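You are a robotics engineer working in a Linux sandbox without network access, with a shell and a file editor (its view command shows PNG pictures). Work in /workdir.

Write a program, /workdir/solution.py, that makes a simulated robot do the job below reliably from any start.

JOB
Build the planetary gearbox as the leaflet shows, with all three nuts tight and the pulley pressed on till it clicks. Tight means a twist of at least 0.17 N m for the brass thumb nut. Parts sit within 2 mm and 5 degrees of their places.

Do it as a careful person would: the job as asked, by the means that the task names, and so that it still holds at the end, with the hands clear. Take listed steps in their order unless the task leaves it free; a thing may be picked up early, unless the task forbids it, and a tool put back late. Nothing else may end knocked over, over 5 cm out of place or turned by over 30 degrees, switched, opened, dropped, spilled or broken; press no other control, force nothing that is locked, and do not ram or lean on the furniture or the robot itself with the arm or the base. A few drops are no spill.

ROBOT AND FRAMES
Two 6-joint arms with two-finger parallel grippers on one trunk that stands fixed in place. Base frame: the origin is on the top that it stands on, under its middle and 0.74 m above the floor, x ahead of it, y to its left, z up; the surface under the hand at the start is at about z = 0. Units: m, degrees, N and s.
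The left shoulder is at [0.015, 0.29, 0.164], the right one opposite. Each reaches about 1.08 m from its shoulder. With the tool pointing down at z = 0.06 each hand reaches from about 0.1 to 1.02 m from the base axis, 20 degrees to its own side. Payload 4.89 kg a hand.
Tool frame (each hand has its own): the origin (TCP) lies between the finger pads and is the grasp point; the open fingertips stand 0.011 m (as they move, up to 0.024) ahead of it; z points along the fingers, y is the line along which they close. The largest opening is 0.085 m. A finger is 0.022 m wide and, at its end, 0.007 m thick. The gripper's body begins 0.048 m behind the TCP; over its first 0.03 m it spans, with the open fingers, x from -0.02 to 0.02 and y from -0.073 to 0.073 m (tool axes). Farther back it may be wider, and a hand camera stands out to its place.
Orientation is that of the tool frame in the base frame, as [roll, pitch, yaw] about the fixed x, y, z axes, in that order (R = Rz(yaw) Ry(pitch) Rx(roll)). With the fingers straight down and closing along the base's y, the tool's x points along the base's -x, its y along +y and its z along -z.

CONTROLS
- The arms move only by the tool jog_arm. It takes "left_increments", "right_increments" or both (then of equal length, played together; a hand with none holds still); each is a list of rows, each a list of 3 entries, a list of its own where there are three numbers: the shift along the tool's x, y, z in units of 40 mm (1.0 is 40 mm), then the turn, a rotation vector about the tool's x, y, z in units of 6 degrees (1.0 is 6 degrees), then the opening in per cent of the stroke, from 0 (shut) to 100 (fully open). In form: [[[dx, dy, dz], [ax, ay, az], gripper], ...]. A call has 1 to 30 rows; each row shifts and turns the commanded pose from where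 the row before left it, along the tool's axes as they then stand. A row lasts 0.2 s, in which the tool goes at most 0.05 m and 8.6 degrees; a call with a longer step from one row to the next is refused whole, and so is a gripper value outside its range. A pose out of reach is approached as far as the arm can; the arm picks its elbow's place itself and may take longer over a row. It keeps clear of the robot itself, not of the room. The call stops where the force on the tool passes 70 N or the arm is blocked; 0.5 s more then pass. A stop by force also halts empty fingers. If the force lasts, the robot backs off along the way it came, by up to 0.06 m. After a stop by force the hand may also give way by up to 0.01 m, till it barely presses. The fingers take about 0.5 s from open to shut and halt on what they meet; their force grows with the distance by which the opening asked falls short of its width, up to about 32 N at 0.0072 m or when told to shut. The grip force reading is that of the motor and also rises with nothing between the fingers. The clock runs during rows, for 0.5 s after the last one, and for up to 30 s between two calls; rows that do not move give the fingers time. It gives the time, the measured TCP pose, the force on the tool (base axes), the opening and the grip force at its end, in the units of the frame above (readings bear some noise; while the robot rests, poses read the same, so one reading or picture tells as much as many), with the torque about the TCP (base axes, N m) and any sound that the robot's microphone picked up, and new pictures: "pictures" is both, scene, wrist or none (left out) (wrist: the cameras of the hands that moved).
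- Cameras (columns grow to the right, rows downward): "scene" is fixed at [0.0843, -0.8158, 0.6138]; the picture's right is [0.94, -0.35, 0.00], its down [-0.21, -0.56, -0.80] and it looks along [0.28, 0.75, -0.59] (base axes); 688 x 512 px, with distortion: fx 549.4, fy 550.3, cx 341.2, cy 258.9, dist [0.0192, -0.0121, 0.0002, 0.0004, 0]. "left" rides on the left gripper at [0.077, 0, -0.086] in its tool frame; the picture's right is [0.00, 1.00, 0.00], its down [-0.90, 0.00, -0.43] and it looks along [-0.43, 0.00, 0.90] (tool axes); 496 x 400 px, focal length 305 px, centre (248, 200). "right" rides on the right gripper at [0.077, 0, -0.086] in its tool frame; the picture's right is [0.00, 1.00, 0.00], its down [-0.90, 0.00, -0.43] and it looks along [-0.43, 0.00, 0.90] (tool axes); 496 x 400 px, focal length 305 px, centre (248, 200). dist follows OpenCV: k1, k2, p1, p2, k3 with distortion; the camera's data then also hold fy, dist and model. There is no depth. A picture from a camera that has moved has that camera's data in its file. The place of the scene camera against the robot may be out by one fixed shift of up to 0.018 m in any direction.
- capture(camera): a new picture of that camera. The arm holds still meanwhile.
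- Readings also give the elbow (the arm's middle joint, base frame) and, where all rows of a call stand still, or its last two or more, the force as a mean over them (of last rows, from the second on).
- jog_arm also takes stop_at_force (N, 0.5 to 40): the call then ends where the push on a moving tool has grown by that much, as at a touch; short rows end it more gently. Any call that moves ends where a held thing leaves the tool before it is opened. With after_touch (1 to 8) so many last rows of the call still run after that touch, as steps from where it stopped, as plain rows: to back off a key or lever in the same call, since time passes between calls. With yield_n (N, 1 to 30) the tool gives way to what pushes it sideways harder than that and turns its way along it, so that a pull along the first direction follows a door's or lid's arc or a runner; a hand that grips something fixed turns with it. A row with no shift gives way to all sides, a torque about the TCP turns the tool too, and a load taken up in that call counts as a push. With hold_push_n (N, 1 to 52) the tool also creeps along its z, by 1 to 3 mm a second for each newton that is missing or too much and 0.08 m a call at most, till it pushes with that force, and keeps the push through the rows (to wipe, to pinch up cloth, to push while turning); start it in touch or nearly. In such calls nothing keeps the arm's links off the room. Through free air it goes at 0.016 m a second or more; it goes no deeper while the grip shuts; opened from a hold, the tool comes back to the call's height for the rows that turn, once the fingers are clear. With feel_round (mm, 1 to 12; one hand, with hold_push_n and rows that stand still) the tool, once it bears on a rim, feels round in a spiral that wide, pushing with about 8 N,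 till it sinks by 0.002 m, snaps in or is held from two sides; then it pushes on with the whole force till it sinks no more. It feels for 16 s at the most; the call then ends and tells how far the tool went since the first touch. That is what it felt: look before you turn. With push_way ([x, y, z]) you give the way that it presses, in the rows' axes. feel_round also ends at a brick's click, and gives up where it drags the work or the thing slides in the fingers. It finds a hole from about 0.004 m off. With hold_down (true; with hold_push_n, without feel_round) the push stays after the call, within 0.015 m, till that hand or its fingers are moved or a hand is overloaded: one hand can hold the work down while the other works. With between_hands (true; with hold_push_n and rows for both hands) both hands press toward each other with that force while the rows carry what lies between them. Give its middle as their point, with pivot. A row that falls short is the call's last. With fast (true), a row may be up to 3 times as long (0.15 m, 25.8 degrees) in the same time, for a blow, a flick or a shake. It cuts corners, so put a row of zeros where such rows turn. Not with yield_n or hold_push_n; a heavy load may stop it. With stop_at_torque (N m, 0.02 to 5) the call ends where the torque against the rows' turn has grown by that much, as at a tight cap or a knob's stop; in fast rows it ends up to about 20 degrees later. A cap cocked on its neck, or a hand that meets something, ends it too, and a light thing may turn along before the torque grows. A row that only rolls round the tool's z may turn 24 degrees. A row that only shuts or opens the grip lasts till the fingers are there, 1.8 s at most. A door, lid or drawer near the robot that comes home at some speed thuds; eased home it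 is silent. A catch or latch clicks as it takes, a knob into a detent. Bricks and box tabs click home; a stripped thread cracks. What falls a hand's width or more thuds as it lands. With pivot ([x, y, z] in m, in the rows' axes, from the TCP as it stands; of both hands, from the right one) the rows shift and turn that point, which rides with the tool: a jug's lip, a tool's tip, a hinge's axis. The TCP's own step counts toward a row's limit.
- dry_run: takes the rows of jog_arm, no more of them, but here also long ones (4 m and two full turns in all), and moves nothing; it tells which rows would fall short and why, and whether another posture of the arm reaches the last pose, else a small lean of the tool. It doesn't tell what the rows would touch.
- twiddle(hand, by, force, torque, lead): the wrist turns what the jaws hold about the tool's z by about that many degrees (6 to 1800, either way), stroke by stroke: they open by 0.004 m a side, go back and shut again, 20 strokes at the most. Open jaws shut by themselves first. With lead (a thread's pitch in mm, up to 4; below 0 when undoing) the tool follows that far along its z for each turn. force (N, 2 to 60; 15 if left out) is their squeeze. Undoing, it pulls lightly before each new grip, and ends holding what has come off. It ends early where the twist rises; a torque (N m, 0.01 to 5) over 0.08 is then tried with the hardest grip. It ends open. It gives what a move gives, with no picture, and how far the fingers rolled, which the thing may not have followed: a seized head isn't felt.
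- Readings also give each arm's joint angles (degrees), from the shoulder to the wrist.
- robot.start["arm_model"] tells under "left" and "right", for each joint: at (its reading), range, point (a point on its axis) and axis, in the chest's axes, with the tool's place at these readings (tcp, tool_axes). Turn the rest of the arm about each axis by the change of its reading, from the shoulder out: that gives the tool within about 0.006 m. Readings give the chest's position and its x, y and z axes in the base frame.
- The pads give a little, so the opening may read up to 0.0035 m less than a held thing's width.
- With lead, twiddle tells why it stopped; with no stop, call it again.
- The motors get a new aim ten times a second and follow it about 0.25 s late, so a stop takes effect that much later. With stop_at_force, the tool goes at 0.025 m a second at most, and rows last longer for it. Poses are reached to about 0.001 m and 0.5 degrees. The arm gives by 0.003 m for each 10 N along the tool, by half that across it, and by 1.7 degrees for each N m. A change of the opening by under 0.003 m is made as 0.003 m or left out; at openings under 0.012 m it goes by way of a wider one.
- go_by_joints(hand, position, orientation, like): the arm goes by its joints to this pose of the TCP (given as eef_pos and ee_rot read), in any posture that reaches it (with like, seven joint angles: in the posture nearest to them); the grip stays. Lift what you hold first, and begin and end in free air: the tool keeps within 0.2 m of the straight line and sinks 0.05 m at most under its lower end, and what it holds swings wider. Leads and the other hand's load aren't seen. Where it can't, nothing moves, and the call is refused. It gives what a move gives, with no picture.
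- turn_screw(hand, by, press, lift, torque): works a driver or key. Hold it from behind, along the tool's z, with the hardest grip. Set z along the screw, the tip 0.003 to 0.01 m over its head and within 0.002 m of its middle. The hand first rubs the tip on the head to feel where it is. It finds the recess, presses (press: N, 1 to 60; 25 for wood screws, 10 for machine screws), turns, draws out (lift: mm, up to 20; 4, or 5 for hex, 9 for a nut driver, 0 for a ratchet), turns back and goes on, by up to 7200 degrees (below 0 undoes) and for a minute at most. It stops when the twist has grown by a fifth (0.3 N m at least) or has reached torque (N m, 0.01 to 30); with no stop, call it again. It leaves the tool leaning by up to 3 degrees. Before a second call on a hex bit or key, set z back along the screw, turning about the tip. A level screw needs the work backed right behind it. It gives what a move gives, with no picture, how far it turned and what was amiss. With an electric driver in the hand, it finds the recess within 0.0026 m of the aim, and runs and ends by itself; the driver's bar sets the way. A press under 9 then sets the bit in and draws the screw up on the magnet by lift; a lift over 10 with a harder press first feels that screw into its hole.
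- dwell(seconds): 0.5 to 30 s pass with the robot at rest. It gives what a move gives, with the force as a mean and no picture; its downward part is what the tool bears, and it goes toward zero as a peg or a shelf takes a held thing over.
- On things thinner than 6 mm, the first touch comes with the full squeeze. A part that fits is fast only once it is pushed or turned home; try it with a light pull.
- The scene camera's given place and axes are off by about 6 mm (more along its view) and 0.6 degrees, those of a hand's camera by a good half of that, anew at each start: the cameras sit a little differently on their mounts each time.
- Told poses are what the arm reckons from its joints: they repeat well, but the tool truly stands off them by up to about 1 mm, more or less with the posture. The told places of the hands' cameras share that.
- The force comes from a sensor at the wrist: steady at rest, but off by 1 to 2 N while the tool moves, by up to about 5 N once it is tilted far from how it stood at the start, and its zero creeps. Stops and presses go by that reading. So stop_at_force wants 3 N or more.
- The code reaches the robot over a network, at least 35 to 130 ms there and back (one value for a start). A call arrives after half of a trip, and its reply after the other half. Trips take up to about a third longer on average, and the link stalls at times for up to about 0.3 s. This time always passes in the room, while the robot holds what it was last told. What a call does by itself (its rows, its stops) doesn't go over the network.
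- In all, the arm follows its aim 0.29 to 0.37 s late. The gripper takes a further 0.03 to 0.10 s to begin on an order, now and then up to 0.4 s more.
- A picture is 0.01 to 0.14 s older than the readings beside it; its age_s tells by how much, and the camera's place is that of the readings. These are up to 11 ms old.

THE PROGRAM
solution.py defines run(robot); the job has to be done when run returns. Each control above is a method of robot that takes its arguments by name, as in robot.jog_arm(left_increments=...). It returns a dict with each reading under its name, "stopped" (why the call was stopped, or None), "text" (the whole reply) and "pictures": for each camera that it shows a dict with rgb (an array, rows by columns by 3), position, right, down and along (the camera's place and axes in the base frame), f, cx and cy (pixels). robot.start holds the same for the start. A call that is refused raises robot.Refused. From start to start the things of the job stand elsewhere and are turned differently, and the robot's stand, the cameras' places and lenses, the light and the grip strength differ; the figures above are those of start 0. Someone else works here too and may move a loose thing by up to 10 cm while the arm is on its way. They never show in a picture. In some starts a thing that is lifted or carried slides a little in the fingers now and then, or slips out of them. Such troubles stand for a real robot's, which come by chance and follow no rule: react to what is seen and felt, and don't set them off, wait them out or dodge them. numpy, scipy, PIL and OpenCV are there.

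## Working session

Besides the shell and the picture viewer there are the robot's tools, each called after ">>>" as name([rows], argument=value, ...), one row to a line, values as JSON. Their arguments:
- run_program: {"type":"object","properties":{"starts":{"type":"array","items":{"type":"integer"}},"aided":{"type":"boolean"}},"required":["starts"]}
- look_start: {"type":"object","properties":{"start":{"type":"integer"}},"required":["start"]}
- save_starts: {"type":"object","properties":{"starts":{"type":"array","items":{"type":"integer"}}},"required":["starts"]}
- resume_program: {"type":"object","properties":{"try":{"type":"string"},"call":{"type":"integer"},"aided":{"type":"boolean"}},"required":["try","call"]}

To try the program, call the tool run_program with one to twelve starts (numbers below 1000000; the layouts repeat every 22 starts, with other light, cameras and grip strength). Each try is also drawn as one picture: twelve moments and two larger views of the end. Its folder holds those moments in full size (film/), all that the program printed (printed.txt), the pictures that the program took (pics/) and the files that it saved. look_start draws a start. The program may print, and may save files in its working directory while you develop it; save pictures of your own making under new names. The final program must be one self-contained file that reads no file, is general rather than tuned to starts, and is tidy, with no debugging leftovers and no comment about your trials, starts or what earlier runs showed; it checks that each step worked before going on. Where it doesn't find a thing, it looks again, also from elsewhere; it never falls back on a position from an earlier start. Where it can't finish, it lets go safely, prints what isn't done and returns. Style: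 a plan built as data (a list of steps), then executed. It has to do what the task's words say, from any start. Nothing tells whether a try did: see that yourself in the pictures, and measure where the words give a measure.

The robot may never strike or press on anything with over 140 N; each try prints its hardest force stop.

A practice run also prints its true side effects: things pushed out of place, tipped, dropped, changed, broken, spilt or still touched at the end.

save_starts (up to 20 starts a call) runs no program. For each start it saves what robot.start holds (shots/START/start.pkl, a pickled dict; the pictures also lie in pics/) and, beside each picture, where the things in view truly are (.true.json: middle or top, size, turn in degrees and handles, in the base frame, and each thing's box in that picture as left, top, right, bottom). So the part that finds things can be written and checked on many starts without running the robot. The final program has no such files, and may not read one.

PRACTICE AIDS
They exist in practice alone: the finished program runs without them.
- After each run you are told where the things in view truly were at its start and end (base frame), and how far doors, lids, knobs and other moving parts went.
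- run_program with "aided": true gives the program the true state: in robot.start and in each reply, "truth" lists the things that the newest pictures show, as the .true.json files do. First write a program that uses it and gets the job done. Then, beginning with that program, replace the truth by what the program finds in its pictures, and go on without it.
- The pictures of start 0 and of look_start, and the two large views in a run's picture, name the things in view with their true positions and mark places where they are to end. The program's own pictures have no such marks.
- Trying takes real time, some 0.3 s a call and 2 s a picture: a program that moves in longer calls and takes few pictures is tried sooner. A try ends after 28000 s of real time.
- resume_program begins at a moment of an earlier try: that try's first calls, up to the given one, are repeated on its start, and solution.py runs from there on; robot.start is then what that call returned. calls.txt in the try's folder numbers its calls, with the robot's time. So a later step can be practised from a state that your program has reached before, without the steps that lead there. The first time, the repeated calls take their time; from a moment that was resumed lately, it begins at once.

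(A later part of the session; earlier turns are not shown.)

View /workdir/v/a.png

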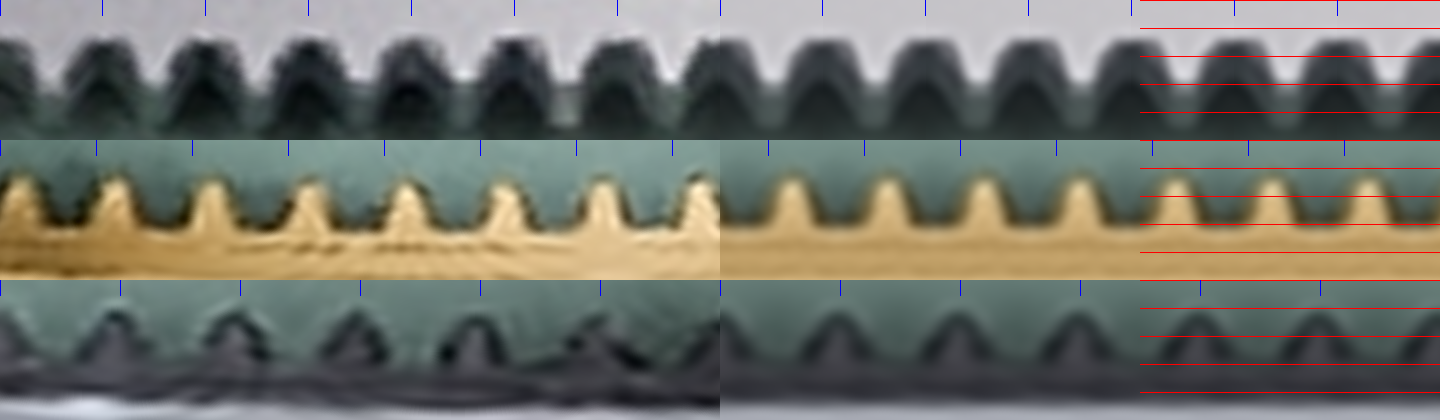

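```bash
cd /workdir; mkdir -p src
cat > src/p1_shapes.py <<'E'
import itertools
from dataclasses import dataclass, field

import cv2
import numpy as np
from scipy.spatial.transform import Rotation

# ---------------------------------------------------------------- frames (mm and degrees)

X, Y, Z = np.eye(3)
inv = np.linalg.inv
norm = np.linalg.norm


def frame(x=0.0, y=0.0, z=0.0, yaw=0.0, pitch=0.0, roll=0.0):
    pose = np.eye(4)
    pose[:3, :3] = Rotation.from_euler("xyz", [roll, pitch, yaw], degrees=True).as_matrix()
    pose[:3, 3] = x, y, z
    return pose


def nudged(pose, shift=(0, 0, 0), turn=(0, 0, 0)):
    """The pose shifted, and turned about its own origin, along the outer axes."""
    out = pose.copy()
    out[:3, :3] = Rotation.from_rotvec(np.radians(turn)).as_matrix() @ pose[:3, :3]
    out[:3, 3] += shift
    return out


def turn_of(matrix):
    return Rotation.from_matrix(matrix[:3, :3]).as_rotvec(degrees=True)


def apply(pose, points):
    return np.asarray(points, float) @ pose[:3, :3].T + pose[:3, 3]


def wrap(angle, period=360.0):
    return (angle + period / 2) % period - period / 2


def unit(angle):
    return np.stack([np.cos(np.radians(angle)), np.sin(np.radians(angle))], -1)


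def heading(vector):
    return np.degrees(np.arctan2(vector[1], vector[0]))


def yaw_of(pose):
    return heading(pose[:2, 0])


def lean_of(pose):
    return np.degrees(np.arccos(np.clip(pose[2, 2], -1, 1)))


# ---------------------------------------------------------------- shapes of the parts

def disc(radius, centre=(0, 0)):
    return np.asarray(centre) + radius * unit(np.arange(0, 360, 5.0))


def hull(*outlines):
    return cv2.convexHull(np.vstack(outlines).astype(np.float32))[:, 0].astype(float)


def box(x0, x1, y0, y1):
    return np.array([(x0, y0), (x1, y0), (x1, y1), (x0, y1)], float)


def toothed(count, *corners, start=0.0):
    """A gear's outline; corners are (radius, half width) of a tooth from root to tip."""
    flank = [(r, -np.degrees(w / r)) for r, w in corners]
    tooth = flank + [(r, -a) for r, a in reversed(flank)]
    return np.array([r * unit(start + 360 / count * k + a) for k in range(count) for r, a in tooth])


def along(outline, spacing):
    """Evenly spread points of a closed outline, with their tangents."""
    steps = np.roll(outline, -1, 0) - outline
    lengths = norm(steps, axis=1)
    ends = np.cumsum(lengths)
    count = max(20, int(ends[-1] / spacing))
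    run = (np.arange(count) + 0.5) * ends[-1] / count
    k = np.searchsorted(ends, run)
    tangents = steps[k] / lengths[k, None]
    return outline[k] + tangents * (run - ends[k] + lengths[k])[:, None], tangents


def lifted(points, z):
    return np.c_[points, np.full(len(points), z)]


@dataclass
class Prism:
    """An outline drawn out from low to high: added ('body'), taken away ('hole') or painted on ('mark')."""
    role: str
    outline: np.ndarray
    low: float
    high: float
    face: str = "steel"
    side: str = None
    bevel: float = 0.0


class Shape:
    """A solid made of prisms; period is the turn about z after which it looks the same (0: round)."""
    GRID = 0.2

    def __init__(self, prisms, period=0, spacing=1.5):
        self.prisms, self.period = prisms, period
        self.radius = max(norm(p.outline, axis=1).max() for p in prisms)
        self.height = max(p.high for p in prisms)
        self.levels = np.unique([z for p in prisms for z in (p.low, p.high)])
        self.grid = max(self.GRID, self.radius / 320)
        self.half = int(self.radius / self.grid) + 3
        self.slabs = np.zeros((len(self.levels) + 1, 2 * self.half, 2 * self.half), np.uint8)
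        for p in prisms:
            corners = np.round((p.outline / self.grid + self.half) * 16).astype(np.int32)
            for k in np.flatnonzero((self.levels > p.low) & (self.levels <= p.high)):
                cv2.fillPoly(self.slabs[k], [corners], int(p.role == "body"), shift=4)
        self.creases = self._creases(spacing)
        self.corners = np.vstack([lifted(along(p.outline, 3)[0], z) for p in prisms if p.role == "body"
                                  for z in (p.low, p.high)])

    def holds(self, points):
        cells = np.clip(np.round(points[..., :2] / self.grid).astype(int) + self.half, 0, 2 * self.half - 1)
        return self.slabs[np.searchsorted(self.levels, points[..., 2]), cells[..., 1], cells[..., 0]] > 0

    def _creases(self, spacing):
        found = []
        for p in self.prisms:
            points, tangents = along(p.outline, spacing)
            tangents = lifted(tangents, 0)
            outward = np.cross(tangents, Z)
            for z in {p.low, p.high}:
                rim = lifted(points, z)
                filled = sum(self.holds(rim + 2 * self.grid * a * outward + 0.2 * b * Z).astype(int)
                             for a in (-1, 1) for b in (-1, 1))
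                keep = (filled % 2 == 1) | (p.role == "mark")
                found.append(np.c_[rim, tangents, rim - p.bevel * outward][keep])
        return np.vstack(found)

    def edges(self, eye):
        """Rows of (point, tangent, point as it shows): creases, and round bodies' flanks as seen from eye."""
        found = [self.creases]
        for p in self.prisms:
            centre = p.outline.mean(0)
            radii = norm(p.outline - centre, axis=1)
            away = norm(eye[:2] - centre)
            if p.role == "body" and np.ptp(radii) < 1e-6 and len(radii) > 4 and away > 1.5 * radii[0]:
                levels = np.arange(p.low + 1.5, p.high - 1, 1.5)
                for sign in (-1, 1):
                    angle = heading(eye[:2] - centre) + sign * np.degrees(np.arccos(radii[0] / away))
                    line = np.c_[np.tile(centre + (radii[0] + 0.3) * unit(angle), (len(levels), 1)), levels]
                    found.append(np.c_[line, np.tile(Z, (len(levels), 1)), line - np.r_[0.3 * unit(angle), 0]])
        return np.vstack(found)


STUD_CIRCLE, PIN_CIRCLE = 54.0, 27.0
STUD_ANGLES, PIN_ANGLES = (90, 210, 330), (30, 150, 270)
STUDS = [STUD_CIRCLE * unit(a) for a in STUD_ANGLES]
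PIN_HOLES = [PIN_CIRCLE * unit(a) for a in PIN_ANGLES]
FLANGE = hull(disc(51), *[disc(8.5, c) for c in STUDS])
RING_TEETH, PLANET_TEETH, SUN_TEETH = 42, 15, 12


def bearing(outer, inner, height, seal, paint):
    return Shape([Prism("body", disc(outer), 0, height, "steel", "mirror"),
                  *[Prism("mark", disc(r), z, z, face) for z in (0, height)
                    for r, face in zip(seal, (paint, "steel"))],
                  Prism("hole", disc(inner), 0, height, "mirror")])


SHAPES = {
    "housing": Shape([Prism("body", FLANGE, 0, 29, "dark"),
                      Prism("hole", disc(42.2), 13.3, 29, "dark"),
                      Prism("hole", disc(21.4), 7.2, 13.3, "dark"),
                      Prism("hole", disc(15), 0, 7.2, "mirror"),
                      *[Prism("body", disc(2.8, c), 29, 69, "steel", "mirror", 0.4) for c in STUDS]], 120, 3),
    "large bearing": bearing(21, 10, 12, (18, 13), "dark"),
    "carrier": Shape([Prism("body", disc(10), 0, 22, "steel", "mirror"),
                      Prism("body", hull(*[disc(9, c) for c in PIN_HOLES]), 22, 30, "steel", "mirror"),
                      *[Prism("hole", disc(4.2, c), 23, 30) for c in PIN_HOLES],
                      Prism("body", disc(5), 30, 42, "steel", bevel=0.2)], 120),
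    "pin": Shape([Prism("body", disc(4), 0, 30, "steel", "mirror", 0.3)]),
    "ring gear": Shape([Prism("body", FLANGE, 0, 14, "steel", "mirror"),
                        Prism("hole", toothed(RING_TEETH, (40.8, 2.6), (42.6, 1.8), (44.1, 1.0), start=90),
                              0, 14, "mirror"),
                        *[Prism("hole", disc(3.1, c), 0, 14, "mirror") for c in STUDS]], 120, 2.5),
    "planet gear": Shape([Prism("body", toothed(PLANET_TEETH, (12.7, 1.5), (16.3, 0.6)), 0, 12, "brass"),
                          Prism("body", disc(9), 12, 22, "brass"),
                          Prism("hole", disc(4.1), 0, 22, "brass")], 24, 1.2),
    "sun gear": Shape([Prism("body", toothed(SUN_TEETH, (10, 1.6), (13.4, 0.5)), 0, 12, "dark"),
                       Prism("body", disc(6), 12, 46, "steel", "mirror"),
                       Prism("body", disc(5), 46, 59, "steel", "mirror", 0.2)], 30, 1.2),
    "cover": Shape([Prism("body", FLANGE, 0, 18, "blue"),
                    *[Prism("hole", disc(3.25, c), 0, 18, "blue") for c in STUDS],
                    Prism("body", disc(21), 18, 28, "blue"),
                    Prism("hole", disc(16.2), 23, 28, "blue"),
                    Prism("hole", disc(8), 0, 23, "mirror")], 120, 2.5),
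    "thumb nut": Shape([Prism("body", disc(6.5), 0, 5, "brass"),
                        Prism("body", disc(10.9), 5, 14, "brass", bevel=0.4),
                        Prism("hole", disc(3.05), 0, 14, "brass")]),
    "small bearing": bearing(16, 6, 10, (13.5, 8.7), "red"),
    "pulley": Shape([Prism("body", disc(17), 0, 1),
                     Prism("body", disc(15.2), 1, 15, "steel", "mirror"),
                     Prism("body", disc(17), 15, 16),
                     Prism("hole", disc(5.05), 0, 16, "mirror")]),
    "shaft rest": Shape([Prism("body", box(-85, 85, -22, 22), 0, 22, "white")], 180, 4),
}


def finger_reach(gap):
    """How far the fingertips stand ahead of the TCP at this opening."""
    return np.sqrt(56.6 ** 2 - (gap / 2 - 5.4) ** 2) - 31.9


def finger_blocks(gap):
    """Boxes (x0, x1, y0, y1, z0, z1) in the tool frame that enclose pad, finger and linkage on either side."""
    tip, face = finger_reach(gap), gap / 2
    half = [(11, face, face + 6.5, tip - 38, tip),
            (8, face + 6.5, face + 13, tip - 40, tip - 6),
            (15, face - 1, face + 22, tip - 55, tip - 37),
            (19, min(face, 6), face + 31, tip - 75, tip - 46),
            (19, 6, 58 + face * 0.36, -92, tip - 46 - max(0, 24 - face))]
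    return [(-x, x, *sorted((s * y0, s * y1)), z0, z1) for s in (-1, 1) for x, y0, y1, z0, z1 in half]


E
cat > src/p2_vision.py <<'E'
# ---------------------------------------------------------------- measuring in pictures

RAY = np.r_[0.7, 1.1, 1.6, np.arange(2.2, 30, 1.0), np.arange(30, 110, 2.0)]
ON_TABLE = (8, 8, 0, 0, 0, 8)


class View:
    """A hand camera's picture, with the pose of the tool and the camera's mount on it."""

    def __init__(self, picture, tool, mount, gap):
        self.rgb, self.tool, self.mount, self.gap = picture["rgb"], tool, mount, gap
        self.focal, self.centre = picture["f"], np.array([picture["cx"], picture["cy"]]) - 0.5
        self.tones = cv2.GaussianBlur(np.sqrt(self.rgb.astype(np.float32) * 255), (0, 0), 0.6)
        dx, dy = (cv2.Sobel(self.tones, -1, *d) / 8 for d in ((1, 0), (0, 1)))
        self.tensor = np.dstack([(dx * dx).sum(2), (dx * dy).sum(2), (dy * dy).sum(2)])
        self.grain = np.sqrt(np.median(self.tensor[..., 0] + self.tensor[..., 2]))
        self.clear = np.zeros(self.rgb.shape[:2], np.uint8)
        self.clear[4:-4, 4:-4] = 1
        for x0, x1, y0, y1, z0, z1 in finger_blocks(gap):
            corners = list(itertools.product((x0, x1), (y0, y1), (max(z0, -70), z1)))
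            cv2.fillConvexPoly(self.clear, hull(self.project(corners, inv(mount))).astype(np.int32), 0)
        self.clear = cv2.erode(self.clear, np.ones((7, 7)))

    @property
    def camera(self):
        return self.tool @ self.mount

    def project(self, points, seen=None):
        """Pixels of points; seen takes them to the camera's frame (from the base frame if left out)."""
        local = apply(inv(self.camera) if seen is None else seen, points)
        return self.centre + self.focal * local[..., :2] / np.maximum(local[..., 2:], 1.0)

    def ground(self, pixels, z=0.0):
        """Where the rays through pixels meet the level z."""
        camera = self.camera
        rays = lifted((np.atleast_2d(pixels) - self.centre) / self.focal, 1) @ camera[:3, :3].T
        return camera[:3, 3] + rays * (z - camera[2, 3]) / np.minimum(rays[:, 2:], -0.02)

    def shows(self, pixels):
        cells = np.clip(np.round(pixels).astype(int), 0, np.array(self.clear.shape[::-1]) - 1)
        return self.clear[cells[..., 1], cells[..., 0]] > 0

    def edges(self, shape, pose, others=()):
        """The shape's edge points that are in sight, with their pixels and the normals there."""
        seen = inv(self.camera) @ pose
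        eye = inv(seen)[:3, 3]
        rows = shape.edges(eye)
        rows = rows[self.shows(self.project(rows[:, 6:], seen))]
        for solid, place in [(shape, pose), *others]:
            toward = eye - rows[:, :3]
            rays = rows[:, None, :3] + RAY[:, None] * (toward / norm(toward, axis=1)[:, None])[:, None]
            rows = rows[~solid.holds(apply(inv(place) @ pose, rays)).any(1)]
        pixels = self.project(rows[:, 6:], seen)
        run = self.project(rows[:, 6:] + 0.1 * rows[:, 3:6], seen) - pixels
        return rows[:, 6:], pixels, run[:, ::-1] * [1, -1] / np.maximum(norm(run, axis=1), 1e-9)[:, None]

    def support(self, pixels, normals):
        """How well each pixel lies on an edge with that normal, from 0 to 1."""
        grid = pixels.reshape(-1, len(normals), 2).astype(np.float32)
        xx, xy, yy = np.moveaxis(cv2.remap(self.tensor, grid, None, cv2.INTER_LINEAR), 2, 0)
        nx, ny = normals.T
        across = np.maximum(xx * nx * nx + 2 * xy * nx * ny + yy * ny * ny, 0)
        strength = np.maximum(np.sqrt(across) - np.sqrt(np.maximum(xx + yy - across, 0)), 0)
        return strength / (strength + 3 + 2 * self.grain)

    def nearest_edges(self, pixels, normals, reach):
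        """The edge found along each normal within reach pixels, with a weight."""
        steps = np.arange(-reach - 1, reach + 1.01, 0.25)
        lines = pixels[:, None] + steps[:, None] * normals[:, None]
        tangents = normals[:, None, ::-1] * [1, -1]
        profile = sum(cv2.remap(self.tones, (lines + k * tangents).astype(np.float32), None, cv2.INTER_CUBIC)
                      for k in (-1, 0, 1)) / 3
        slope, steps = norm(profile[:, 6:] - profile[:, :-6], axis=2) / 1.5, steps[4:-4]
        left, mid, right = slope[:, :-2], slope[:, 1:-1], slope[:, 2:]
        peaks = mid * ((mid >= left) & (mid > right))
        best = np.arange(len(pixels)), (np.sqrt(peaks) * np.exp(-(steps / reach) ** 2)).argmax(1)
        bend = np.minimum(left[best] - 2 * mid[best] + right[best], -1e-6)
        offset = steps[best[1]] + np.clip(0.125 * (left[best] - right[best]) / bend, -0.25, 0.25)
        return pixels + offset[:, None] * normals, peaks[best] ** 2 / (peaks[best] ** 2 + (4 + 3 * self.grain) ** 2)


def edge_score(shape, pose, view, others=()):
    _, pixels, normals = view.edges(shape, pose, others)
    return view.support(pixels, normals).mean() if len(pixels) >= 12 else 0.0


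def search(shape, pose, view, shifts, turns=(0,), others=()):
    """The best of the poses that these shifts and turns about the shape's own axis give."""
    best = 0.0, pose
    for turn in turns:
        turned = pose @ frame(yaw=turn)
        points, _, normals = view.edges(shape, turned, others)
        if len(points) >= 12:
            scores = view.support(view.project(apply(turned, points) + shifts[:, None]), normals).mean(1)
            if scores.max() > best[0]:
                best = scores.max(), nudged(turned, shifts[scores.argmax()])
    return best[1]


def spread(first, second, reach, step=0.5):
    """A grid of shifts along two directions."""
    marks = np.arange(-reach, reach + step / 2, step)
    return np.array([a * first + b * second for a in marks for b in marks])


def fit(shape, pose, views, freedom=ON_TABLE, others=(), reaches=(3, 2, 1.5, 1.5), mount_freedom=(0,) * 6):
    """Lays the shape's edges on those in the views. Freedom is the expected error of the pose, as three
    shifts and three turns. With mount_freedom the views' camera mount is corrected as well."""
    sigma = np.array([*freedom, *mount_freedom], float)
    free = np.flatnonzero(sigma)
    mount, change = views[0].mount, np.zeros(12)

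    def misfit(x, matches):
        seen_from = mount @ nudged(np.eye(4), x[6:9], x[9:])
        placed = nudged(pose, x[:3], x[3:6])
        return np.concatenate([((view.project(points, inv(view.tool @ seen_from) @ placed) - found) * normals).sum(1)
                               for view, points, normals, found, _ in matches])

    for reach in reaches:
        matches = []
        for view in views:
            points, pixels, normals = view.edges(shape, nudged(pose, change[:3], change[3:6]), others)
            if len(points) >= 12:
                matches.append((view, points, normals, *view.nearest_edges(pixels, normals, reach)))
        if not matches:
            break
        trust = np.concatenate([m[-1] for m in matches])
        base = misfit(change, matches)
        slopes = np.array([(misfit(change + 0.01 * np.eye(12)[k], matches) - base) / 0.01 for k in free]).T
        step = np.zeros(len(free))
        for _ in range(5):
            weighted = slopes.T * trust / (1 + ((base + slopes @ step) / (0.3 * reach)) ** 2)
            step = -np.linalg.solve(weighted @ slopes + np.diag(sigma[free] ** -2.0),
                                    weighted @ base + change[free] / sigma[free] ** 2)
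        change[free] += step
        if any(mount_freedom):
            for view in views:
                view.mount = mount @ nudged(np.eye(4), change[6:9], change[9:])
    return nudged(pose, change[:3], change[3:6])


E
cat > src/p3_arm.py <<'E'
# ---------------------------------------------------------------- the arms

STROKE = 85.3


def tool_down(x, y, z, yaw, pitch=0.0):
    return frame(x, y, z, yaw, pitch, 180)


class Arm:
    """One arm with its gripper and camera. It keeps track of the commanded pose, the aim."""

    def __init__(self, robot, side, readings):
        self.robot, self.side, self.readings = robot, side, readings
        self.base = np.array(robot.start["arm_model"][side]["point"][0][:2]) * 1000
        self.sign = np.sign(self.base[1])
        self.aim = self.tool
        self.opening = min(self.gap, STROKE)
        self.told_mount = frame(77, 0, -86) @ frame(pitch=-25.463) @ frame(yaw=90)
        self.mount = self.told_mount

    def read(self, name):
        return np.array(self.readings[f"{self.side}_{name}"], float)

    @property
    def tool(self):
        roll, pitch, yaw = self.read("ee_rot")
        return frame(*self.read("eef_pos") * 1000, yaw, pitch, roll)

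    @property
    def gap(self):
        return float(self.read("grip_width")) * 1000

    def polar(self, pose):
        """The pose as (distance and bearing from the arm's base, height, wrist turn, pitch, roll)."""
        roll, pitch, yaw = Rotation.from_matrix(pose[:3, :3]).as_euler("xyz", degrees=True)
        out = pose[:2, 3] - self.base
        bearing = wrap(heading(out) + 60 * self.sign) - 60 * self.sign
        return np.array([norm(out), bearing, pose[2, 3], wrap(yaw - self.slack_yaw(out)), pitch, wrap(roll - 180)])

    def slack_yaw(self, out):
        """The tool's yaw at which the last joint stands in the middle of its range."""
        return 180 + heading(out) + self.sign * np.degrees(np.arcsin(127 / max(norm(out), 130)))

    def sweep(self, start, end):
        """Poses from start to end round the arm's base, without winding the wrist past its stop."""
        a, b = self.polar(start), self.polar(end)
        length = np.hypot(norm((b - a)[[0, 2]]), np.radians(b[1] - a[1]) * max(a[0], b[0]))
        count = int(max(length / 42, (abs(b[3] - a[3] + b[1] - a[1]) + norm((b - a)[4:])) / 7.5)) + 1
        poses = []
        for radius, bearing, z, turn, pitch, roll in np.linspace(a, b, count + 1)[1:]:
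            out = radius * unit(bearing)
            poses.append(frame(*(self.base + out), z, self.slack_yaw(out) + turn, pitch, 180 + roll))
        return poses

    def rows(self, poses, step=48.0, turn=8.4):
        """Rows for jog_arm that lead from the aim through the poses, with the pose after each."""
        rows, stations, at = [], [], self.aim
        for pose in poses:
            whole = inv(at) @ pose
            count = int(max(norm(whole[:3, 3]) / step, norm(turn_of(whole)) / turn)) + 1
            start = at
            for share in np.arange(1, count + 1) / count:
                station = start @ nudged(np.eye(4), share * whole[:3, 3], share * turn_of(whole))
                move = inv(at) @ station
                rows.append([(move[:3, 3] / 40).tolist(), (turn_of(move) / 6).tolist(), self.opening / STROKE * 100])
                stations.append(station)
                at = station
        return rows, stations

    def call(self, control, **arguments):
        reply = getattr(self.robot, control)(**arguments)
        self.readings.update(reply)
        return reply

    def jog(self, *poses, step=48.0, **options):
        """Moves through the poses; tells whether the move ran to its end."""
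        rows, stations = self.rows(poses, step)
        for k in range(0, len(rows), 30):
            reply = self.call("jog_arm", **{f"{self.side}_increments": rows[k:k + 30]}, **options)
            if reply["stopped"]:
                self.aim = self.halted_at([self.aim] + stations[k:k + 30])
                return False
            self.aim = stations[k:k + 30][-1]
        return True

    def halted_at(self, stations):
        """The aim after a stop: on the rows' line, as far as the tool got."""
        tool = self.tool
        line = [nudged(a, s * (b - a)[:3, 3], s * turn_of(b @ inv(a)))
                for a, b in zip(stations, stations[1:]) for s in np.linspace(0, 1, 21)]
        nearest = min(line, key=lambda p: norm((p - tool)[:3, 3]) + norm((p - tool)[:3, :3]) * 10)
        return nearest if norm((nearest - tool)[:3, 3]) < 2.5 else tool

    def grip(self, opening):
        self.opening = float(np.clip(opening, 0, STROKE))
        self.jog(self.aim)

    def look(self):
        picture = self.robot.capture(camera=self.side)["pictures"][self.side]
        camera = np.eye(4)
        axes = np.c_[picture["right"], picture["down"], picture["along"]]
        camera[:3, :3] = Rotation.from_matrix(axes).as_matrix()
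        camera[:3, 3] = np.array(picture["position"]) * 1000
        return View(picture, camera @ inv(self.told_mount), self.mount, self.gap)


E
cat src/p1_shapes.py src/p2_vision.py src/p3_arm.py > core.py; python3 - <<'E'
import time;t=time.time()
from core import *
print(time.time()-t, [round(finger_reach(g),1) for g in (85,46.7,26,0)])
import pickle
for f in ('runs/006_start10/close.pkl',):
    d=pickle.load(open(f,'rb')); M=[]
    for k,p in d.items():
        T=np.eye(4);T[:3,:3]=p['R'];T[:3,3]=p['tcp']*1000
        C=np.eye(4);C[:3,:3]=np.c_[p['right'],p['down'],p['along']];C[:3,3]=p['position']*1000
        m=inv(frame(77, 0, -86) @ frame(pitch=-25.463) @ frame(yaw=90))@inv(T)@C; M.append(np.r_[m[:3,3],turn_of(m)])
    M=np.array(M); print(M[:15].mean(0).round(2),M[:15].std(0).round(2),M[15:].mean(0).round(2),M[15:].std(0).round(2))
E
```

```text
0.44446587562561035 [np.float64(10.8), np.float64(21.8), np.float64(24.2), np.float64(24.4)]
[-0.23  1.1   0.91 -0.12 -0.02 -0.02] [0.22 0.45 0.41 0.04 0.03 0.03] [-0.61 -0.81  0.7  -0.13  0.02 -0.  ] [0.21 0.44 0.5  0.03 0.04 0.03]
```

```bash
cd /workdir; cat > dev/t1.py <<'E'
import pickle,sys
NAMES={'gearbox housing':'housing','planet carrier':'carrier','planet pin':'pin','gearbox cover':'cover','brass thumb nut':'thumb nut','belt pulley':'pulley'}
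def truths(tr):
    out=[]
    for t in tr:
        k=NAMES.get(t['name'],t['name']); p=frame(t['centre'][0]*1000,t['centre'][1]*1000,t['foot_top_z'][0]*1000,t['yaw'])
        if k in('housing','ring gear','cover'): p=p@frame(0,-5.7)
        if k=='carrier': p=p@frame(0,6.7)
        out.append((k,p))
    return out
def fmt(p):
    r,pi,y=Rotation.from_matrix(p[:3,:3]).as_euler('xyz',degrees=True)
    return '(%.2f %.2f %.2f | r%.1f p%.1f y%.1f)'%(*p[:3,3],wrap(r,180),pi,y)
def run(robot):
    so=sys.stdout; sys.stdout=open('log.txt','w'); rd=dict(robot.start); D=[]
    L,R=Arm(robot,'left',rd),Arm(robot,'right',rd)
    T=truths(robot.start['truth']); H=[p for k,p in T if k=='housing'][0]
    def go(a,p): a.jog(*a.sweep(a.aim,p))
    def park(a): go(a,nudged(a.aim,[0,0,330-a.aim[2,3]])); go(a,tool_down(450,a.sign*600,330,180+a.sign*40))
    park(R); park(L)
    for a in (L,R):
        mid=a.slack_yaw(H[:2,3]-a.base); views=[]
        for turn,back,z in ((0,0,150),(0,-60,110),(0,0,110),(70,0,110),(140,0,110),(-70,0,110),(-140,0,110),(0,30,200)):
            p=tool_down(*H[:2,3],z,mid+turn)@frame(back)
            go(a,p); t0=a.tool; v=a.look(); a.call('dwell',seconds=0.5); t1=a.tool; v2=a.look()
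            print(a.side,'aim',fmt(inv(a.aim)@t0),'settle',fmt(inv(t0)@t1),'cam',fmt(inv(t1)@v2.tool),'cam settle',fmt(inv(v.tool)@v2.tool))
            D.append((a.side,dict(rgb=v2.rgb,f=v2.focal,cx=248,cy=200),v2.tool,t1,a.gap,a.aim))
        park(a)
    pickle.dump((D,H),open('cal.pkl','wb')); sys.stdout.close(); sys.stdout=so
E
cat core.py dev/t1.py > solution.py
```

```text
(no output)
```

>>> run_program(starts=[2], aided=true)

```text
start 2: the program ran to its end; ended at 89 s after 72 calls; force stops 0; side effects: none; picture: runs/009_start2/film.png
truly, at the start (base frame, m): gearbox housing middle [0.301, -0.03, 0.034], turned -90.0 degrees; large bearing middle [0.202, 0.043, 0.006], turned 5.0 degrees; planet carrier middle [0.13, 0.128, 0.021], turned 51.0 degrees; planet pin middle [0.386, -0.069, 0.015], turned -99.0 degrees; planet gear middle [0.459, 0.012, 0.011], turned 50.0 degrees; planet pin middle [0.404, -0.034, 0.015], turned -177.0 degrees; planet gear middle [0.395, 0.133, 0.011], turned 94.0 degrees; planet pin middle [0.24, 0.268, 0.015], turned -39.0 degrees; planet gear middle [0.399, 0.255, 0.011], turned 115.0 degrees; ring gear middle [0.346, -0.173, 0.007], turned 107.0 degrees; sun gear middle [0.101, -0.092, 0.03], turned -10.0 degrees; gearbox cover middle [0.298, -0.36, 0.014], turned 165.0 degrees; small bearing middle [0.224, -0.136, 0.005], turned -1.0 degrees; brass thumb nut middle [0.169, -0.01, 0.007], turned -167.0 degrees; brass thumb nut middle [0.172, -0.297, 0.007], turned 120.0 degrees; brass thumb nut middle [0.149, -0.121, 0.007], turned 127.0 degrees
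truly, at the end (base frame, m): gearbox housing middle [0.301, -0.03, 0.034], turned -90.0 degrees; large bearing middle [0.202, 0.043, 0.006], turned 5.0 degrees; planet carrier middle [0.13, 0.128, 0.021], turned 51.0 degrees; planet pin middle [0.386, -0.069, 0.015], turned -99.0 degrees; planet gear middle [0.459, 0.012, 0.011], turned 50.0 degrees; planet pin middle [0.404, -0.034, 0.015], turned -177.0 degrees; planet gear middle [0.395, 0.133, 0.011], turned 94.0 degrees; planet pin middle [0.24, 0.268, 0.015], turned -39.0 degrees; planet gear middle [0.399, 0.255, 0.011], turned 115.0 degrees; ring gear middle [0.346, -0.173, 0.007], turned 107.0 degrees; sun gear middle [0.101, -0.092, 0.03], turned -10.0 degrees; gearbox cover middle [0.298, -0.36, 0.014], turned 165.0 degrees; small bearing middle [0.224, -0.136, 0.005], turned -1.0 degrees; brass thumb nut middle [0.169, -0.01, 0.007], turned -167.0 degrees; brass thumb nut middle [0.172, -0.297, 0.007], turned 120.0 degrees; brass thumb nut middle [0.149, -0.121, 0.007], turned 127.0 degrees
```

```bash
cd /workdir; cat runs/009*/log.txt; cat > dev/c1.py <<'E'
import sys,time; sys.path+=['.','dev']
from core import *
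import pickle
exec(open('dev/t1.py').read())
D,H=pickle.load(open('runs/009_start2/cal.pkl','rb')); print(fmt(H))
M0=frame(77, 0, -86) @ frame(pitch=-25.463) @ frame(yaw=90); S=SHAPES['housing']
for side in('left','right'):
  for use in (2,3):
    t=time.time(); vs=[View(d[1],d[use],M0,d[4]) for d in D if d[0]==side]
    P=fit(S,H,vs,reaches=(12,9,6,4,3,2,1.5,1.5),mount_freedom=(5,5,5,1,1,1))
    print(side,use,fmt(P),fmt(inv(M0)@vs[0].mount),round(time.time()-t,1),[round(float(edge_score(S,P,v)),2) for v in vs])
    print('   ',' '.join(str((fit(S,P,[v],(3,3,3,0,0,3))-P)[:3,3].round(2)) for v in vs))
E
python3 dev/c1.py
```

```text
left aim (-0.24 -0.48 0.20 | r-0.1 p-0.3 y-0.0) settle (-0.26 0.44 0.00 | r0.1 p0.0 y-0.0) cam (-1.61 -0.28 0.76 | r-0.0 p-0.0 y-0.1) cam settle (-0.14 0.41 -0.01 | r0.1 p-0.0 y-0.0)
left aim (-0.74 0.26 0.80 | r0.0 p-0.1 y-0.0) settle (0.00 -0.00 0.00 | r0.0 p0.0 y-0.0) cam (-1.59 -0.52 0.35 | r-0.1 p-0.0 y-0.1) cam settle (0.08 -0.07 0.01 | r-0.0 p0.0 y0.0)
left aim (-0.07 -0.07 0.70 | r0.0 p-0.2 y-0.0) settle (-0.42 0.02 0.00 | r0.0 p0.1 y0.0) cam (-1.51 -0.41 0.26 | r-0.1 p-0.0 y-0.1) cam settle (-0.32 -0.02 0.06 | r-0.0 p0.1 y0.0)
left aim (-0.03 -0.45 0.90 | r-0.1 p0.0 y-0.1) settle (0.00 0.00 -0.10 | r-0.0 p-0.0 y0.1) cam (-0.18 -1.56 0.25 | r0.1 p-0.1 y-0.0) cam settle (0.01 0.06 -0.10 | r0.0 p-0.0 y0.1)
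left aim (0.51 -0.18 1.00 | r-0.2 p0.0 y-0.2) settle (0.00 0.00 0.00 | r-0.0 p-0.0 y0.1) cam (1.12 -0.50 0.14 | r0.1 p-0.0 y0.0) cam settle (-0.02 0.05 -0.01 | r0.0 p-0.0 y0.1)
left aim (-0.34 0.63 0.80 | r0.0 p-0.1 y0.1) settle (-0.00 0.00 0.00 | r-0.0 p-0.0 y-0.1) cam (-0.93 0.95 0.23 | r-0.0 p0.0 y-0.1) cam settle (-0.00 -0.06 0.00 | r-0.0 p0.0 y-0.1)
left aim (0.21 0.78 0.70 | r0.1 p-0.1 y0.2) settle (0.00 0.00 0.00 | r-0.0 p-0.0 y-0.1) cam (0.89 1.10 0.37 | r0.0 p0.1 y-0.1) cam settle (0.07 -0.05 0.00 | r-0.0 p0.0 y-0.1)
left aim (-0.13 -0.24 1.50 | r0.1 p-0.3 y-0.0) settle (-0.15 -0.13 0.20 | r0.0 p0.0 y0.1) cam (-1.91 0.05 0.19 | r-0.1 p-0.0 y0.0) cam settle (-0.04 -0.09 0.13 | r0.0 p0.0 y0.1)
right aim (0.46 0.83 0.00 | r0.3 p0.0 y-0.1) settle (-0.10 -0.63 -0.30 | r-0.2 p-0.1 y0.1) cam (0.11 0.50 1.06 | r-0.0 p-0.1 y0.0) cam settle (-0.10 -0.83 -0.15 | r-0.2 p-0.0 y0.1)
right aim (0.68 -0.31 0.50 | r0.1 p0.2 y0.0) settle (0.07 -0.07 -0.40 | r-0.0 p-0.3 y0.0) cam (0.19 0.73 1.06 | r-0.0 p-0.1 y-0.0) cam settle (0.11 -0.13 -0.27 | r-0.0 p-0.2 y-0.0)
right aim (0.85 -0.03 0.20 | r0.0 p-0.3 y0.1) settle (-0.57 -0.12 0.10 | r0.1 p0.2 y-0.0) cam (0.13 1.02 0.95 | r-0.0 p-0.1 y-0.1) cam settle (-0.08 0.00 0.05 | r0.0 p0.0 y0.0)
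right aim (0.02 0.22 0.40 | r0.0 p-0.1 y-0.1) settle (-0.00 0.00 0.00 | r0.0 p-0.0 y0.1) cam (-0.87 0.94 1.03 | r0.1 p-0.0 y0.0) cam settle (0.02 0.06 -0.10 | r0.0 p0.0 y0.1)
right aim (-0.50 -0.02 1.00 | r-0.1 p-0.1 y-0.1) settle (0.10 0.01 -0.10 | r0.0 p-0.0 y0.1) cam (-1.00 -0.60 0.99 | r0.0 p0.0 y-0.0) cam settle (-0.00 0.01 0.01 | r0.0 p0.0 y0.1)
right aim (0.36 -0.18 0.80 | r0.1 p-0.2 y-0.1) settle (-0.00 -0.00 -0.10 | r-0.0 p-0.0 y-0.1) cam (0.70 -0.04 0.81 | r-0.1 p-0.1 y-0.1) cam settle (0.05 0.02 -0.10 | r-0.0 p0.0 y-0.1)
right aim (0.06 -0.31 0.00 | r0.0 p0.2 y0.0) settle (-0.00 0.00 0.10 | r0.0 p0.0 y-0.2) cam (-0.02 -0.85 0.98 | r-0.0 p-0.1 y-0.0) cam settle (-0.02 0.05 -0.01 | r-0.0 p-0.0 y-0.1)
right aim (0.09 0.28 1.10 | r-0.1 p-0.1 y0.0) settle (0.00 -0.00 0.20 | r0.0 p-0.0 y0.2) cam (0.24 0.74 0.94 | r-0.0 p-0.1 y-0.1) cam settle (-0.11 -0.01 0.12 | r0.0 p0.0 y0.1)
(295.30 -30.00 0.00 | r0.0 p0.0 y-90.0)
left 2 (295.93 -31.61 0.00 | r0.0 p0.0 y-90.3) (1.33 2.86 2.56 | r-0.0 p-0.0 y0.2) 0.7 [0.63, 0.62, 0.62, 0.63, 0.61, 0.61, 0.65, 0.59]
    [ 0.09 -0.13 -0.6 ] [-0.14  0.2   0.3 ] [ 0.26 -0.11 -0.07] [ 0.14 -0.18 -0.08] [-0.09  0.01  0.  ] [-0.09  0.11  0.04] [-0.33  0.06 -0.49] [ 0.48 -0.36 -1.03]
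left 3 (295.19 -30.40 0.00 | r0.0 p0.0 y-90.2) (0.18 2.49 2.95 | r-0.1 p0.3 y0.2) 0.7 [0.63, 0.61, 0.62, 0.63, 0.6, 0.6, 0.64, 0.6]
    [ 0.07 -0.07 -0.14] [-0.2   0.18  0.15] [ 0.2  -0.13 -0.07] [ 0.13  0.03 -0.19] [ 0.06 -0.05 -0.14] [ 0.05 -0.02 -0.04] [-0.54  0.17 -0.36] [ 0.21 -0.3  -1.09]
right 2 (294.39 -29.71 0.00 | r0.0 p0.0 y-90.0) (3.49 4.30 4.39 | r-0.1 p-0.1 y-0.1) 0.6 [0.69, 0.64, 0.7, 0.67, 0.72, 0.69, 0.68, 0.7]
    [ 0.18 -0.13 -0.1 ] [-0.13 -0.12  0.22] [ 0.17  0.2  -0.09] [-0.18 -0.13 -0.06] [ 0.    0.08 -0.17] [ 0.01  0.02 -0.08] [-0.04  0.    0.07] [ 0.17  0.16 -0.42]
right 3 (295.19 -30.12 0.00 | r0.0 p0.0 y-89.9) (3.75 3.91 5.38 | r-0.1 p-0.2 y-0.2) 0.6 [0.7, 0.65, 0.7, 0.67, 0.71, 0.68, 0.67, 0.7]
    [-0.02  0.04 -0.03] [-0.1  -0.09  0.33] [ 0.26  0.07 -0.11] [0.03 0.03 0.04] [-0.07 -0.16 -0.08] [-0.09 -0.03 -0.21] [-0.05  0.15  0.08] [ 0.23  0.17 -0.5 ]
```

```bash
cd /workdir
python3 - <<'E'
s=open('/workdir/src/p3_arm.py').read()
a=s.index("    def look(self):")
s=s[:a]+'''    def look(self, *poses):
        """Moves through the poses, comes to rest and takes a picture."""
        if poses:
            self.jog(*poses)
        reply = self.call("jog_arm", pictures="wrist", **{f"{self.side}_increments": self.rows([self.aim])[0]})
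        return View(reply["pictures"][self.side], self.tool, self.mount, self.gap)


'''
s=s.replace('''        self.told_mount = frame(77, 0, -86) @ frame(pitch=-25.463) @ frame(yaw=90)
        self.mount = self.told_mount
''','''        self.mount = frame(77, 0, -86, pitch=-25.5) @ frame(yaw=90)
''')
open('/workdir/src/p3_arm.py','w').write(s)
s=open('/workdir/dev/t1.py').read()
open('/workdir/dev/util.py','w').write(s[:s.index('def run')])
E
cat > dev/t2.py <<'E'
class Counting:
    def __init__(s,r): s.r=r; s.start=r.start; s.Refused=r.Refused; s.n=0; s.log=[]
    def __getattr__(s,k):
        def f(**kw):
            s.n+=1; return getattr(s.r,k)(**kw)
        return f
# kind, seat, width, tip height, entry z, preferred tool yaws in the housing frame
def plan():
    P=[('large bearing',frame(0,0,7.2),42,6.6,13.3,(30,90,150,210,270,330))]
    P+=[('carrier',frame(0,0,0),10,31,19.2,None)]
    P+=[('pin',frame(*c,23),8,14,30,(a,a+180)) for a,c in zip(PIN_ANGLES,PIN_HOLES)]
    P+=[('ring gear',frame(0,0,29),23,3,69,None)]
    P+=[('planet gear',frame(*c,30),18,14.5,53,(a,a+180)) for a,c in zip(PIN_ANGLES,PIN_HOLES)]
    P+=[('sun gear',frame(0,0,30),12,27,42,(30,90,150,210,270,330))]
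    P+=[('cover',frame(0,0,43),42,19.5,89,None)]
    P+=[('thumb nut',frame(*c,61),22,5.5,69,(a,a+180)) for a,c in zip(STUD_ANGLES,STUDS)]
    P+=[('small bearing',frame(0,0,66),32,5.7,89,(30,90,150,210,270,330))]
    P+=[('pulley',frame(0,0,76),34,1.0,89,(30,90,150,210,270,330))]
    return P
def clearance(tool,gap,pts):
    q=apply(inv(tool),pts); B=np.array(finger_blocks(gap)+[(-40,40,-40,40,-250,-48),(40,102,-18,18,-120,-80),(-54,-30,-20,20,-120,-80)])
    d=np.maximum(np.maximum(B[:,::2]-q[:,None],q[:,None]-B[:,1::2]),0)
    return norm(d,axis=2).min()
def run(robot):
    so=sys.stdout; sys.stdout=open('log.txt','w',buffering=1)
    try: trial(Counting(robot))
    finally: sys.stdout.close(); sys.stdout=so
def trial(robot):
    rd=dict(robot.start); D=[]
    if RESUME: S=pickle.load(open(RESUME,'rb')); robot.n=S['n']; robot.start=dict(robot.start,arm_model=S['model'])
    L,R=Arm(robot,'left',rd),Arm(robot,'right',rd)
    def go(a,p): a.jog(*a.sweep(a.aim,p))
    def park(a): go(a,nudged(a.aim,[0,0,200-a.aim[2,3]] if a.aim[2,3]<200 else [0,0,0])); go(a,tool_down(450,a.sign*600,250,180+a.sign*40))
    def look(a,tag,*p):
        v=a.look(*p); D.append((tag,a.side,v.rgb,v.tool,v.mount,v.gap,rd.get('truth'))); return v
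    def tr(kind,near):
        c=[t for t in rd.get('truth',[]) if NAMES.get(t['name'],t['name'])==kind]
        if c: t=min(c,key=lambda t:norm(np.array(t['centre'][:2])*1000-near[:2,3])); return t['centre'],t['foot_top_z'],t['yaw'],t['tilt']
    hs=SHAPES['housing']
    if RESUME:
        T,H,built,k0=S['T'],S['H'],S['built'],S['k']
        for a in(L,R): a.aim,a.mount,a.opening=S[a.side]
        cur=L if S['cur']=='left' else R
    else:
        T=truths(robot.start['truth']); H=[p for k,p in T if k=='housing'][0]; built=[]; k0=0
        for a in(L,R): a.jog(nudged(a.aim,[0,0,330-a.aim[2,3]])); go(a,tool_down(450,a.sign*600,330,180+a.sign*40))
        for a in (R,L):
            mid=a.slack_yaw(H[:2,3]-a.base); vs=[]
            for turn,back,z in ((-100,0,110),(0,-60,110),(0,0,110),(100,0,110)):
                vs.append(look(a,'cal',*a.sweep(a.aim,tool_down(*H[:2,3],z,mid+turn)@frame(back))))
                for k,p in truths(rd['truth']):
                    if all(norm((p-q)[:2,3])>5 for _,q in T): T.append((k,p))
            H=fit(hs,H,vs,reaches=(14,12,9,6,4,3,2,1.5,1.5),mount_freedom=(5,5,5,1,1,1)); a.mount=vs[0].mount; print(a.side,fmt(H),fmt(a.mount))
            if a is R: park(a)
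        cur=L; T=[t for t in T if t[0]!='housing']
    for k,(kind,seat,width,tip,entry,yaws) in enumerate(plan()):
        if k<k0: continue
        pickle.dump(dict(T=T,H=H,built=built,k=k,n=robot.n,cur=cur.side,model=robot.start['arm_model'],**{a.side:(a.aim,a.mount,a.opening) for a in(L,R)}),open('state%d.pkl'%k,'wb'))
        pickle.dump(D,open('views.pkl','wb'))
        if k>=STOP: break
        print('=====',k,kind,'call',robot.n,'t',rd['time_s'])
        sh=SHAPES[kind]; i=[i for i,t in enumerate(T) if t[0]==kind][0]; P=T.pop(i)[1]
        a=cur if 250<norm(P[:2,3]-cur.base) and P[1,3]*cur.sign>-100 else (L if cur is R else R)
        if a is not cur: park(cur); cur=a
        obst=np.vstack([apply(p,SHAPES[n].corners) for n,p in T]+[apply(H,hs.corners)])
        mid=a.slack_yaw(P[:2,3]-a.base); wide=width+14
        def grasp(P,yaw): return tool_down(*P[:2,3],P[2,3]+tip+finger_reach(width),yaw)
        if kind=='ring gear':
            yaw=min([yaw_of(P)+s+d for s in STUD_ANGLES for d in(90,-90)],key=lambda y:abs(wrap(y-mid)))
            lobe=min(STUD_ANGLES,key=lambda s:abs(wrap(yaw_of(P)+s-yaw+90,180)))
            grasp=lambda P,yaw,s=lobe: tool_down(*apply(P,[*50.9*unit(s),tip+finger_reach(width)]),yaw_of(P)+s+90+180*round((yaw-yaw_of(P)-s-90)/180))
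        else: yaw=max(mid+np.arange(-90,91,15),key=lambda y:min(clearance(grasp(P,y),wide,obst),12)-abs(y-mid)/100)
        g=grasp(P,yaw); a.opening=wide
        hov=tool_down(*P[:2,3],max(sh.height+50,110),yaw)@frame(-35)
        v=look(a,kind+' table',*a.sweep(a.aim,nudged(hov,[0,0,140-hov[2,3]])),hov)
        P0=P; P=search(sh,P,v,spread(X,Y,3),np.arange(0,sh.period,2) if 0<sh.period<100 else (0,)); P=fit(sh,P,[v])
        print('table',fmt(P),'truth',fmt(P0),'score %.2f'%edge_score(sh,P,v))
        g=grasp(P,yaw); a.jog(nudged(g,[0,0,sh.height-tip+10]),nudged(g,[0,0,3])); a.jog(g,step=2,stop_at_force=6); a.grip(0); a.grip(0)
        G=inv(a.tool)@P; print('grip',a.gap,a.read('grasp_force'),a.read('wrist_force'),'err',fmt(inv(g)@a.tool))
        a.jog(nudged(g,[0,0,125-tip])); 
        dest=H@seat
        if kind=='planet gear':
            ang=heading(apply(inv(H)@H@built[1][1],[*seat[:2,3],0])); dest=H@frame(*PIN_CIRCLE*unit(ang),30,ang-(ang-90)*42/15)
        if kind=='sun gear':
            ang=30+yaw_of(built[1][1]); ph=ang-(ang-90)*42/15
            dest=H@frame(0,0,30,ang+15-(ph-ang-180)*15/12)
        if kind=='pin': dest=H@built[1][1]@frame(*seat[:3,3])
        mid=a.slack_yaw(dest[:2,3]-a.base)
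        if sh.period: cands=[dest@frame(yaw=t) for t in np.arange(0,360,sh.period)]
        else: cands=[dest@frame(yaw=t) for t in np.arange(0,360,1)]
        def cost(d):
            y=yaw_of(d@inv(G)); return abs(wrap(y-mid))+(0 if yaws is None else 20*min(abs(wrap(y-yaw_of(H)-w)) for w in yaws))
        D0=dest; dest=min(cands,key=cost); tgt=dest@inv(G); tgt=tool_down(*tgt[:3,3],yaw_of(tgt))
        hov=nudged(tgt,[0,0,(105 if k>=10 else 85)-seat[2,3]])@frame(-(sh.radius+20))
        v=look(a,kind+' held',*a.sweep(a.aim,nudged(hov,[0,0,a.aim[2,3]-hov[2,3]])),hov)
        W=v.tool@G; ax=v.tool[:3,:3]
        W=search(sh,W,v,spread(ax[:,0],ax[:,1],2)); W=fit(sh,W,[v],(2,2,.7,1,1,3 if sh.period else 0))
        G2=inv(v.tool)@W; print('held',fmt(G2),'was',fmt(G),'score %.2f'%edge_score(sh,W,v),'F',a.read('wrist_force'),a.read('wrist_torque'))
        oth=[(SHAPES[n],H@p) for n,p in built]+[(sh,W)]
        n,rel=([('housing',np.eye(4))]+[b for b in built if b[0] in('ring gear','cover')])[-1]
        oth=[(SHAPES[m],H@p) for m,p in built+[('housing',np.eye(4))] if m!=n]+[(sh,W)]
        H2=fit(SHAPES[n],H@rel,[v],others=oth)@inv(rel); print('assembly by',n,fmt(H2),'moved',fmt(inv(H)@H2),'score %.2f'%edge_score(SHAPES[n],H2@rel,v,oth))
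        if n!='housing' and kind in('cover',): pass
        dest=H2@inv(H)@dest; H=H2
        if kind=='pin':
            C=fit(SHAPES['carrier'],H@built[1][1],[v],(1,1,0,0,0,5),others=[(hs,H),(sh,W)]); print('carrier',fmt(inv(H)@C))
            dest=C@inv(H@built[1][1])@dest; built[1]=('carrier',inv(H)@C)
        Gv=G2 if sh.radius>30 else frame(*G2[:3,3],yaw_of(G2),0,180)
        tgt=nudged(dest@inv(Gv),OFFSET.get(k,(0,0,0)))
        up=entry-seat[2,3]+3
        a.jog(nudged(tgt,[0,0,hov[2,3]-tgt[2,3]]),nudged(tgt,[0,0,up]),nudged(tgt,[0,0,up])); e=a.tool[:3,3]-nudged(tgt,[0,0,up])[:3,3]
        print('above err',e.round(2),'F',a.read('wrist_force'))
        ok=a.jog(nudged(tgt,[0,0,-3]),step=1.5,stop_at_force=6)
        def rep(t): print(t,'part at',fmt(inv(H)@a.tool@Gv),'seat',seat[:3,3].round(1),'F',a.read('wrist_force'),'T',a.read('wrist_torque'),'gap',a.gap,[l for l in rd['text'].split('\n') if not l.startswith(('left','right','time','chest','pictures'))])
        rep('down')
        if kind=='thumb nut':
            for j in range(4):
                r=a.call('twiddle',hand=a.side,by=1800,force=15,torque=0.22,lead=1.0); rep('twiddle t=%s'%r['time_s'])
                if r['stopped'] or 'twist' in r['text']: break
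            a.aim=a.tool; a.opening=a.gap
        elif kind=='pulley':
            a.jog(nudged(tgt,[0,0,-3]),step=1,stop_at_force=30); rep('press')
        elif (inv(H)@a.tool@Gv)[2,3]>seat[2,3]+2.5:
            a.call('jog_arm',**{a.side+'_increments':a.rows([a.aim]*3)[0]},hold_push_n=12,feel_round=2); a.aim=a.tool; rep('feel')
            a.jog(nudged(a.aim,[0,0,tgt[2,3]-3-a.aim[2,3]]),step=1.5,stop_at_force=10); rep('down')
        z=(inv(H)@a.tool@Gv)[2,3]
        a.grip(width+7); p=nudged(a.aim,[0,0,45]); v=look(a,kind+' placed',p,p@frame(-30))
        rel=inv(H)@dest; rel[2,3]=z; oth=[(SHAPES[m],H@p) for m,p in built+[('housing',np.eye(4))]]
        Q=fit(sh,H@rel,[v],(1,1,2,0,0,5 if sh.period else 0),others=oth); print('placed',fmt(inv(H)@Q),'wanted',fmt(rel),'score %.2f'%edge_score(sh,Q,v,oth),'truth',tr(kind,Q),'housing',tr('housing',H))
        built.append((kind,inv(H)@D0))
        a.jog(nudged(a.aim,[0,0,max(0,150-a.aim[2,3])]))
    pickle.dump(D,open('views.pkl','wb'))
E
mk(){ cat src/p1_shapes.py src/p2_vision.py src/p3_arm.py > core.py; (cat core.py dev/util.py dev/t2.py; echo "$1") > solution.py; }; mk "RESUME=None; STOP=10; OFFSET={}"
python3 - <<'E'
import json,numpy as np
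for s in (1,14,15,16,17,18,19,20):
    t=json.load(open(f'/workdir/shots/{s}/pics/000_scene.true.json'))['things']
    print(s,len(t),sorted((round(float(np.hypot(x['centre'][0]-.06,abs(x['centre'][1])-.42)),3),x['name']) for x in t)[:3])
E
```

```text
1 16 [(0.178, 'planet carrier'), (0.223, 'gearbox cover'), (0.298, 'planet pin')]
14 16 [(0.229, 'brass thumb nut'), (0.25, 'brass thumb nut'), (0.3, 'gearbox cover')]
15 16 [(0.21, 'planet pin'), (0.298, 'planet carrier'), (0.299, 'brass thumb nut')]
16 16 [(0.179, 'planet gear'), (0.228, 'planet gear'), (0.241, 'planet pin')]
17 16 [(0.218, 'small bearing'), (0.306, 'planet gear'), (0.332, 'sun gear')]
18 16 [(0.225, 'sun gear'), (0.285, 'planet pin'), (0.29, 'gearbox cover')]
19 16 [(0.232, 'large bearing'), (0.258, 'gearbox cover'), (0.284, 'small bearing')]
20 16 [(0.208, 'planet carrier'), (0.259, 'gearbox cover'), (0.268, 'planet pin')]
```

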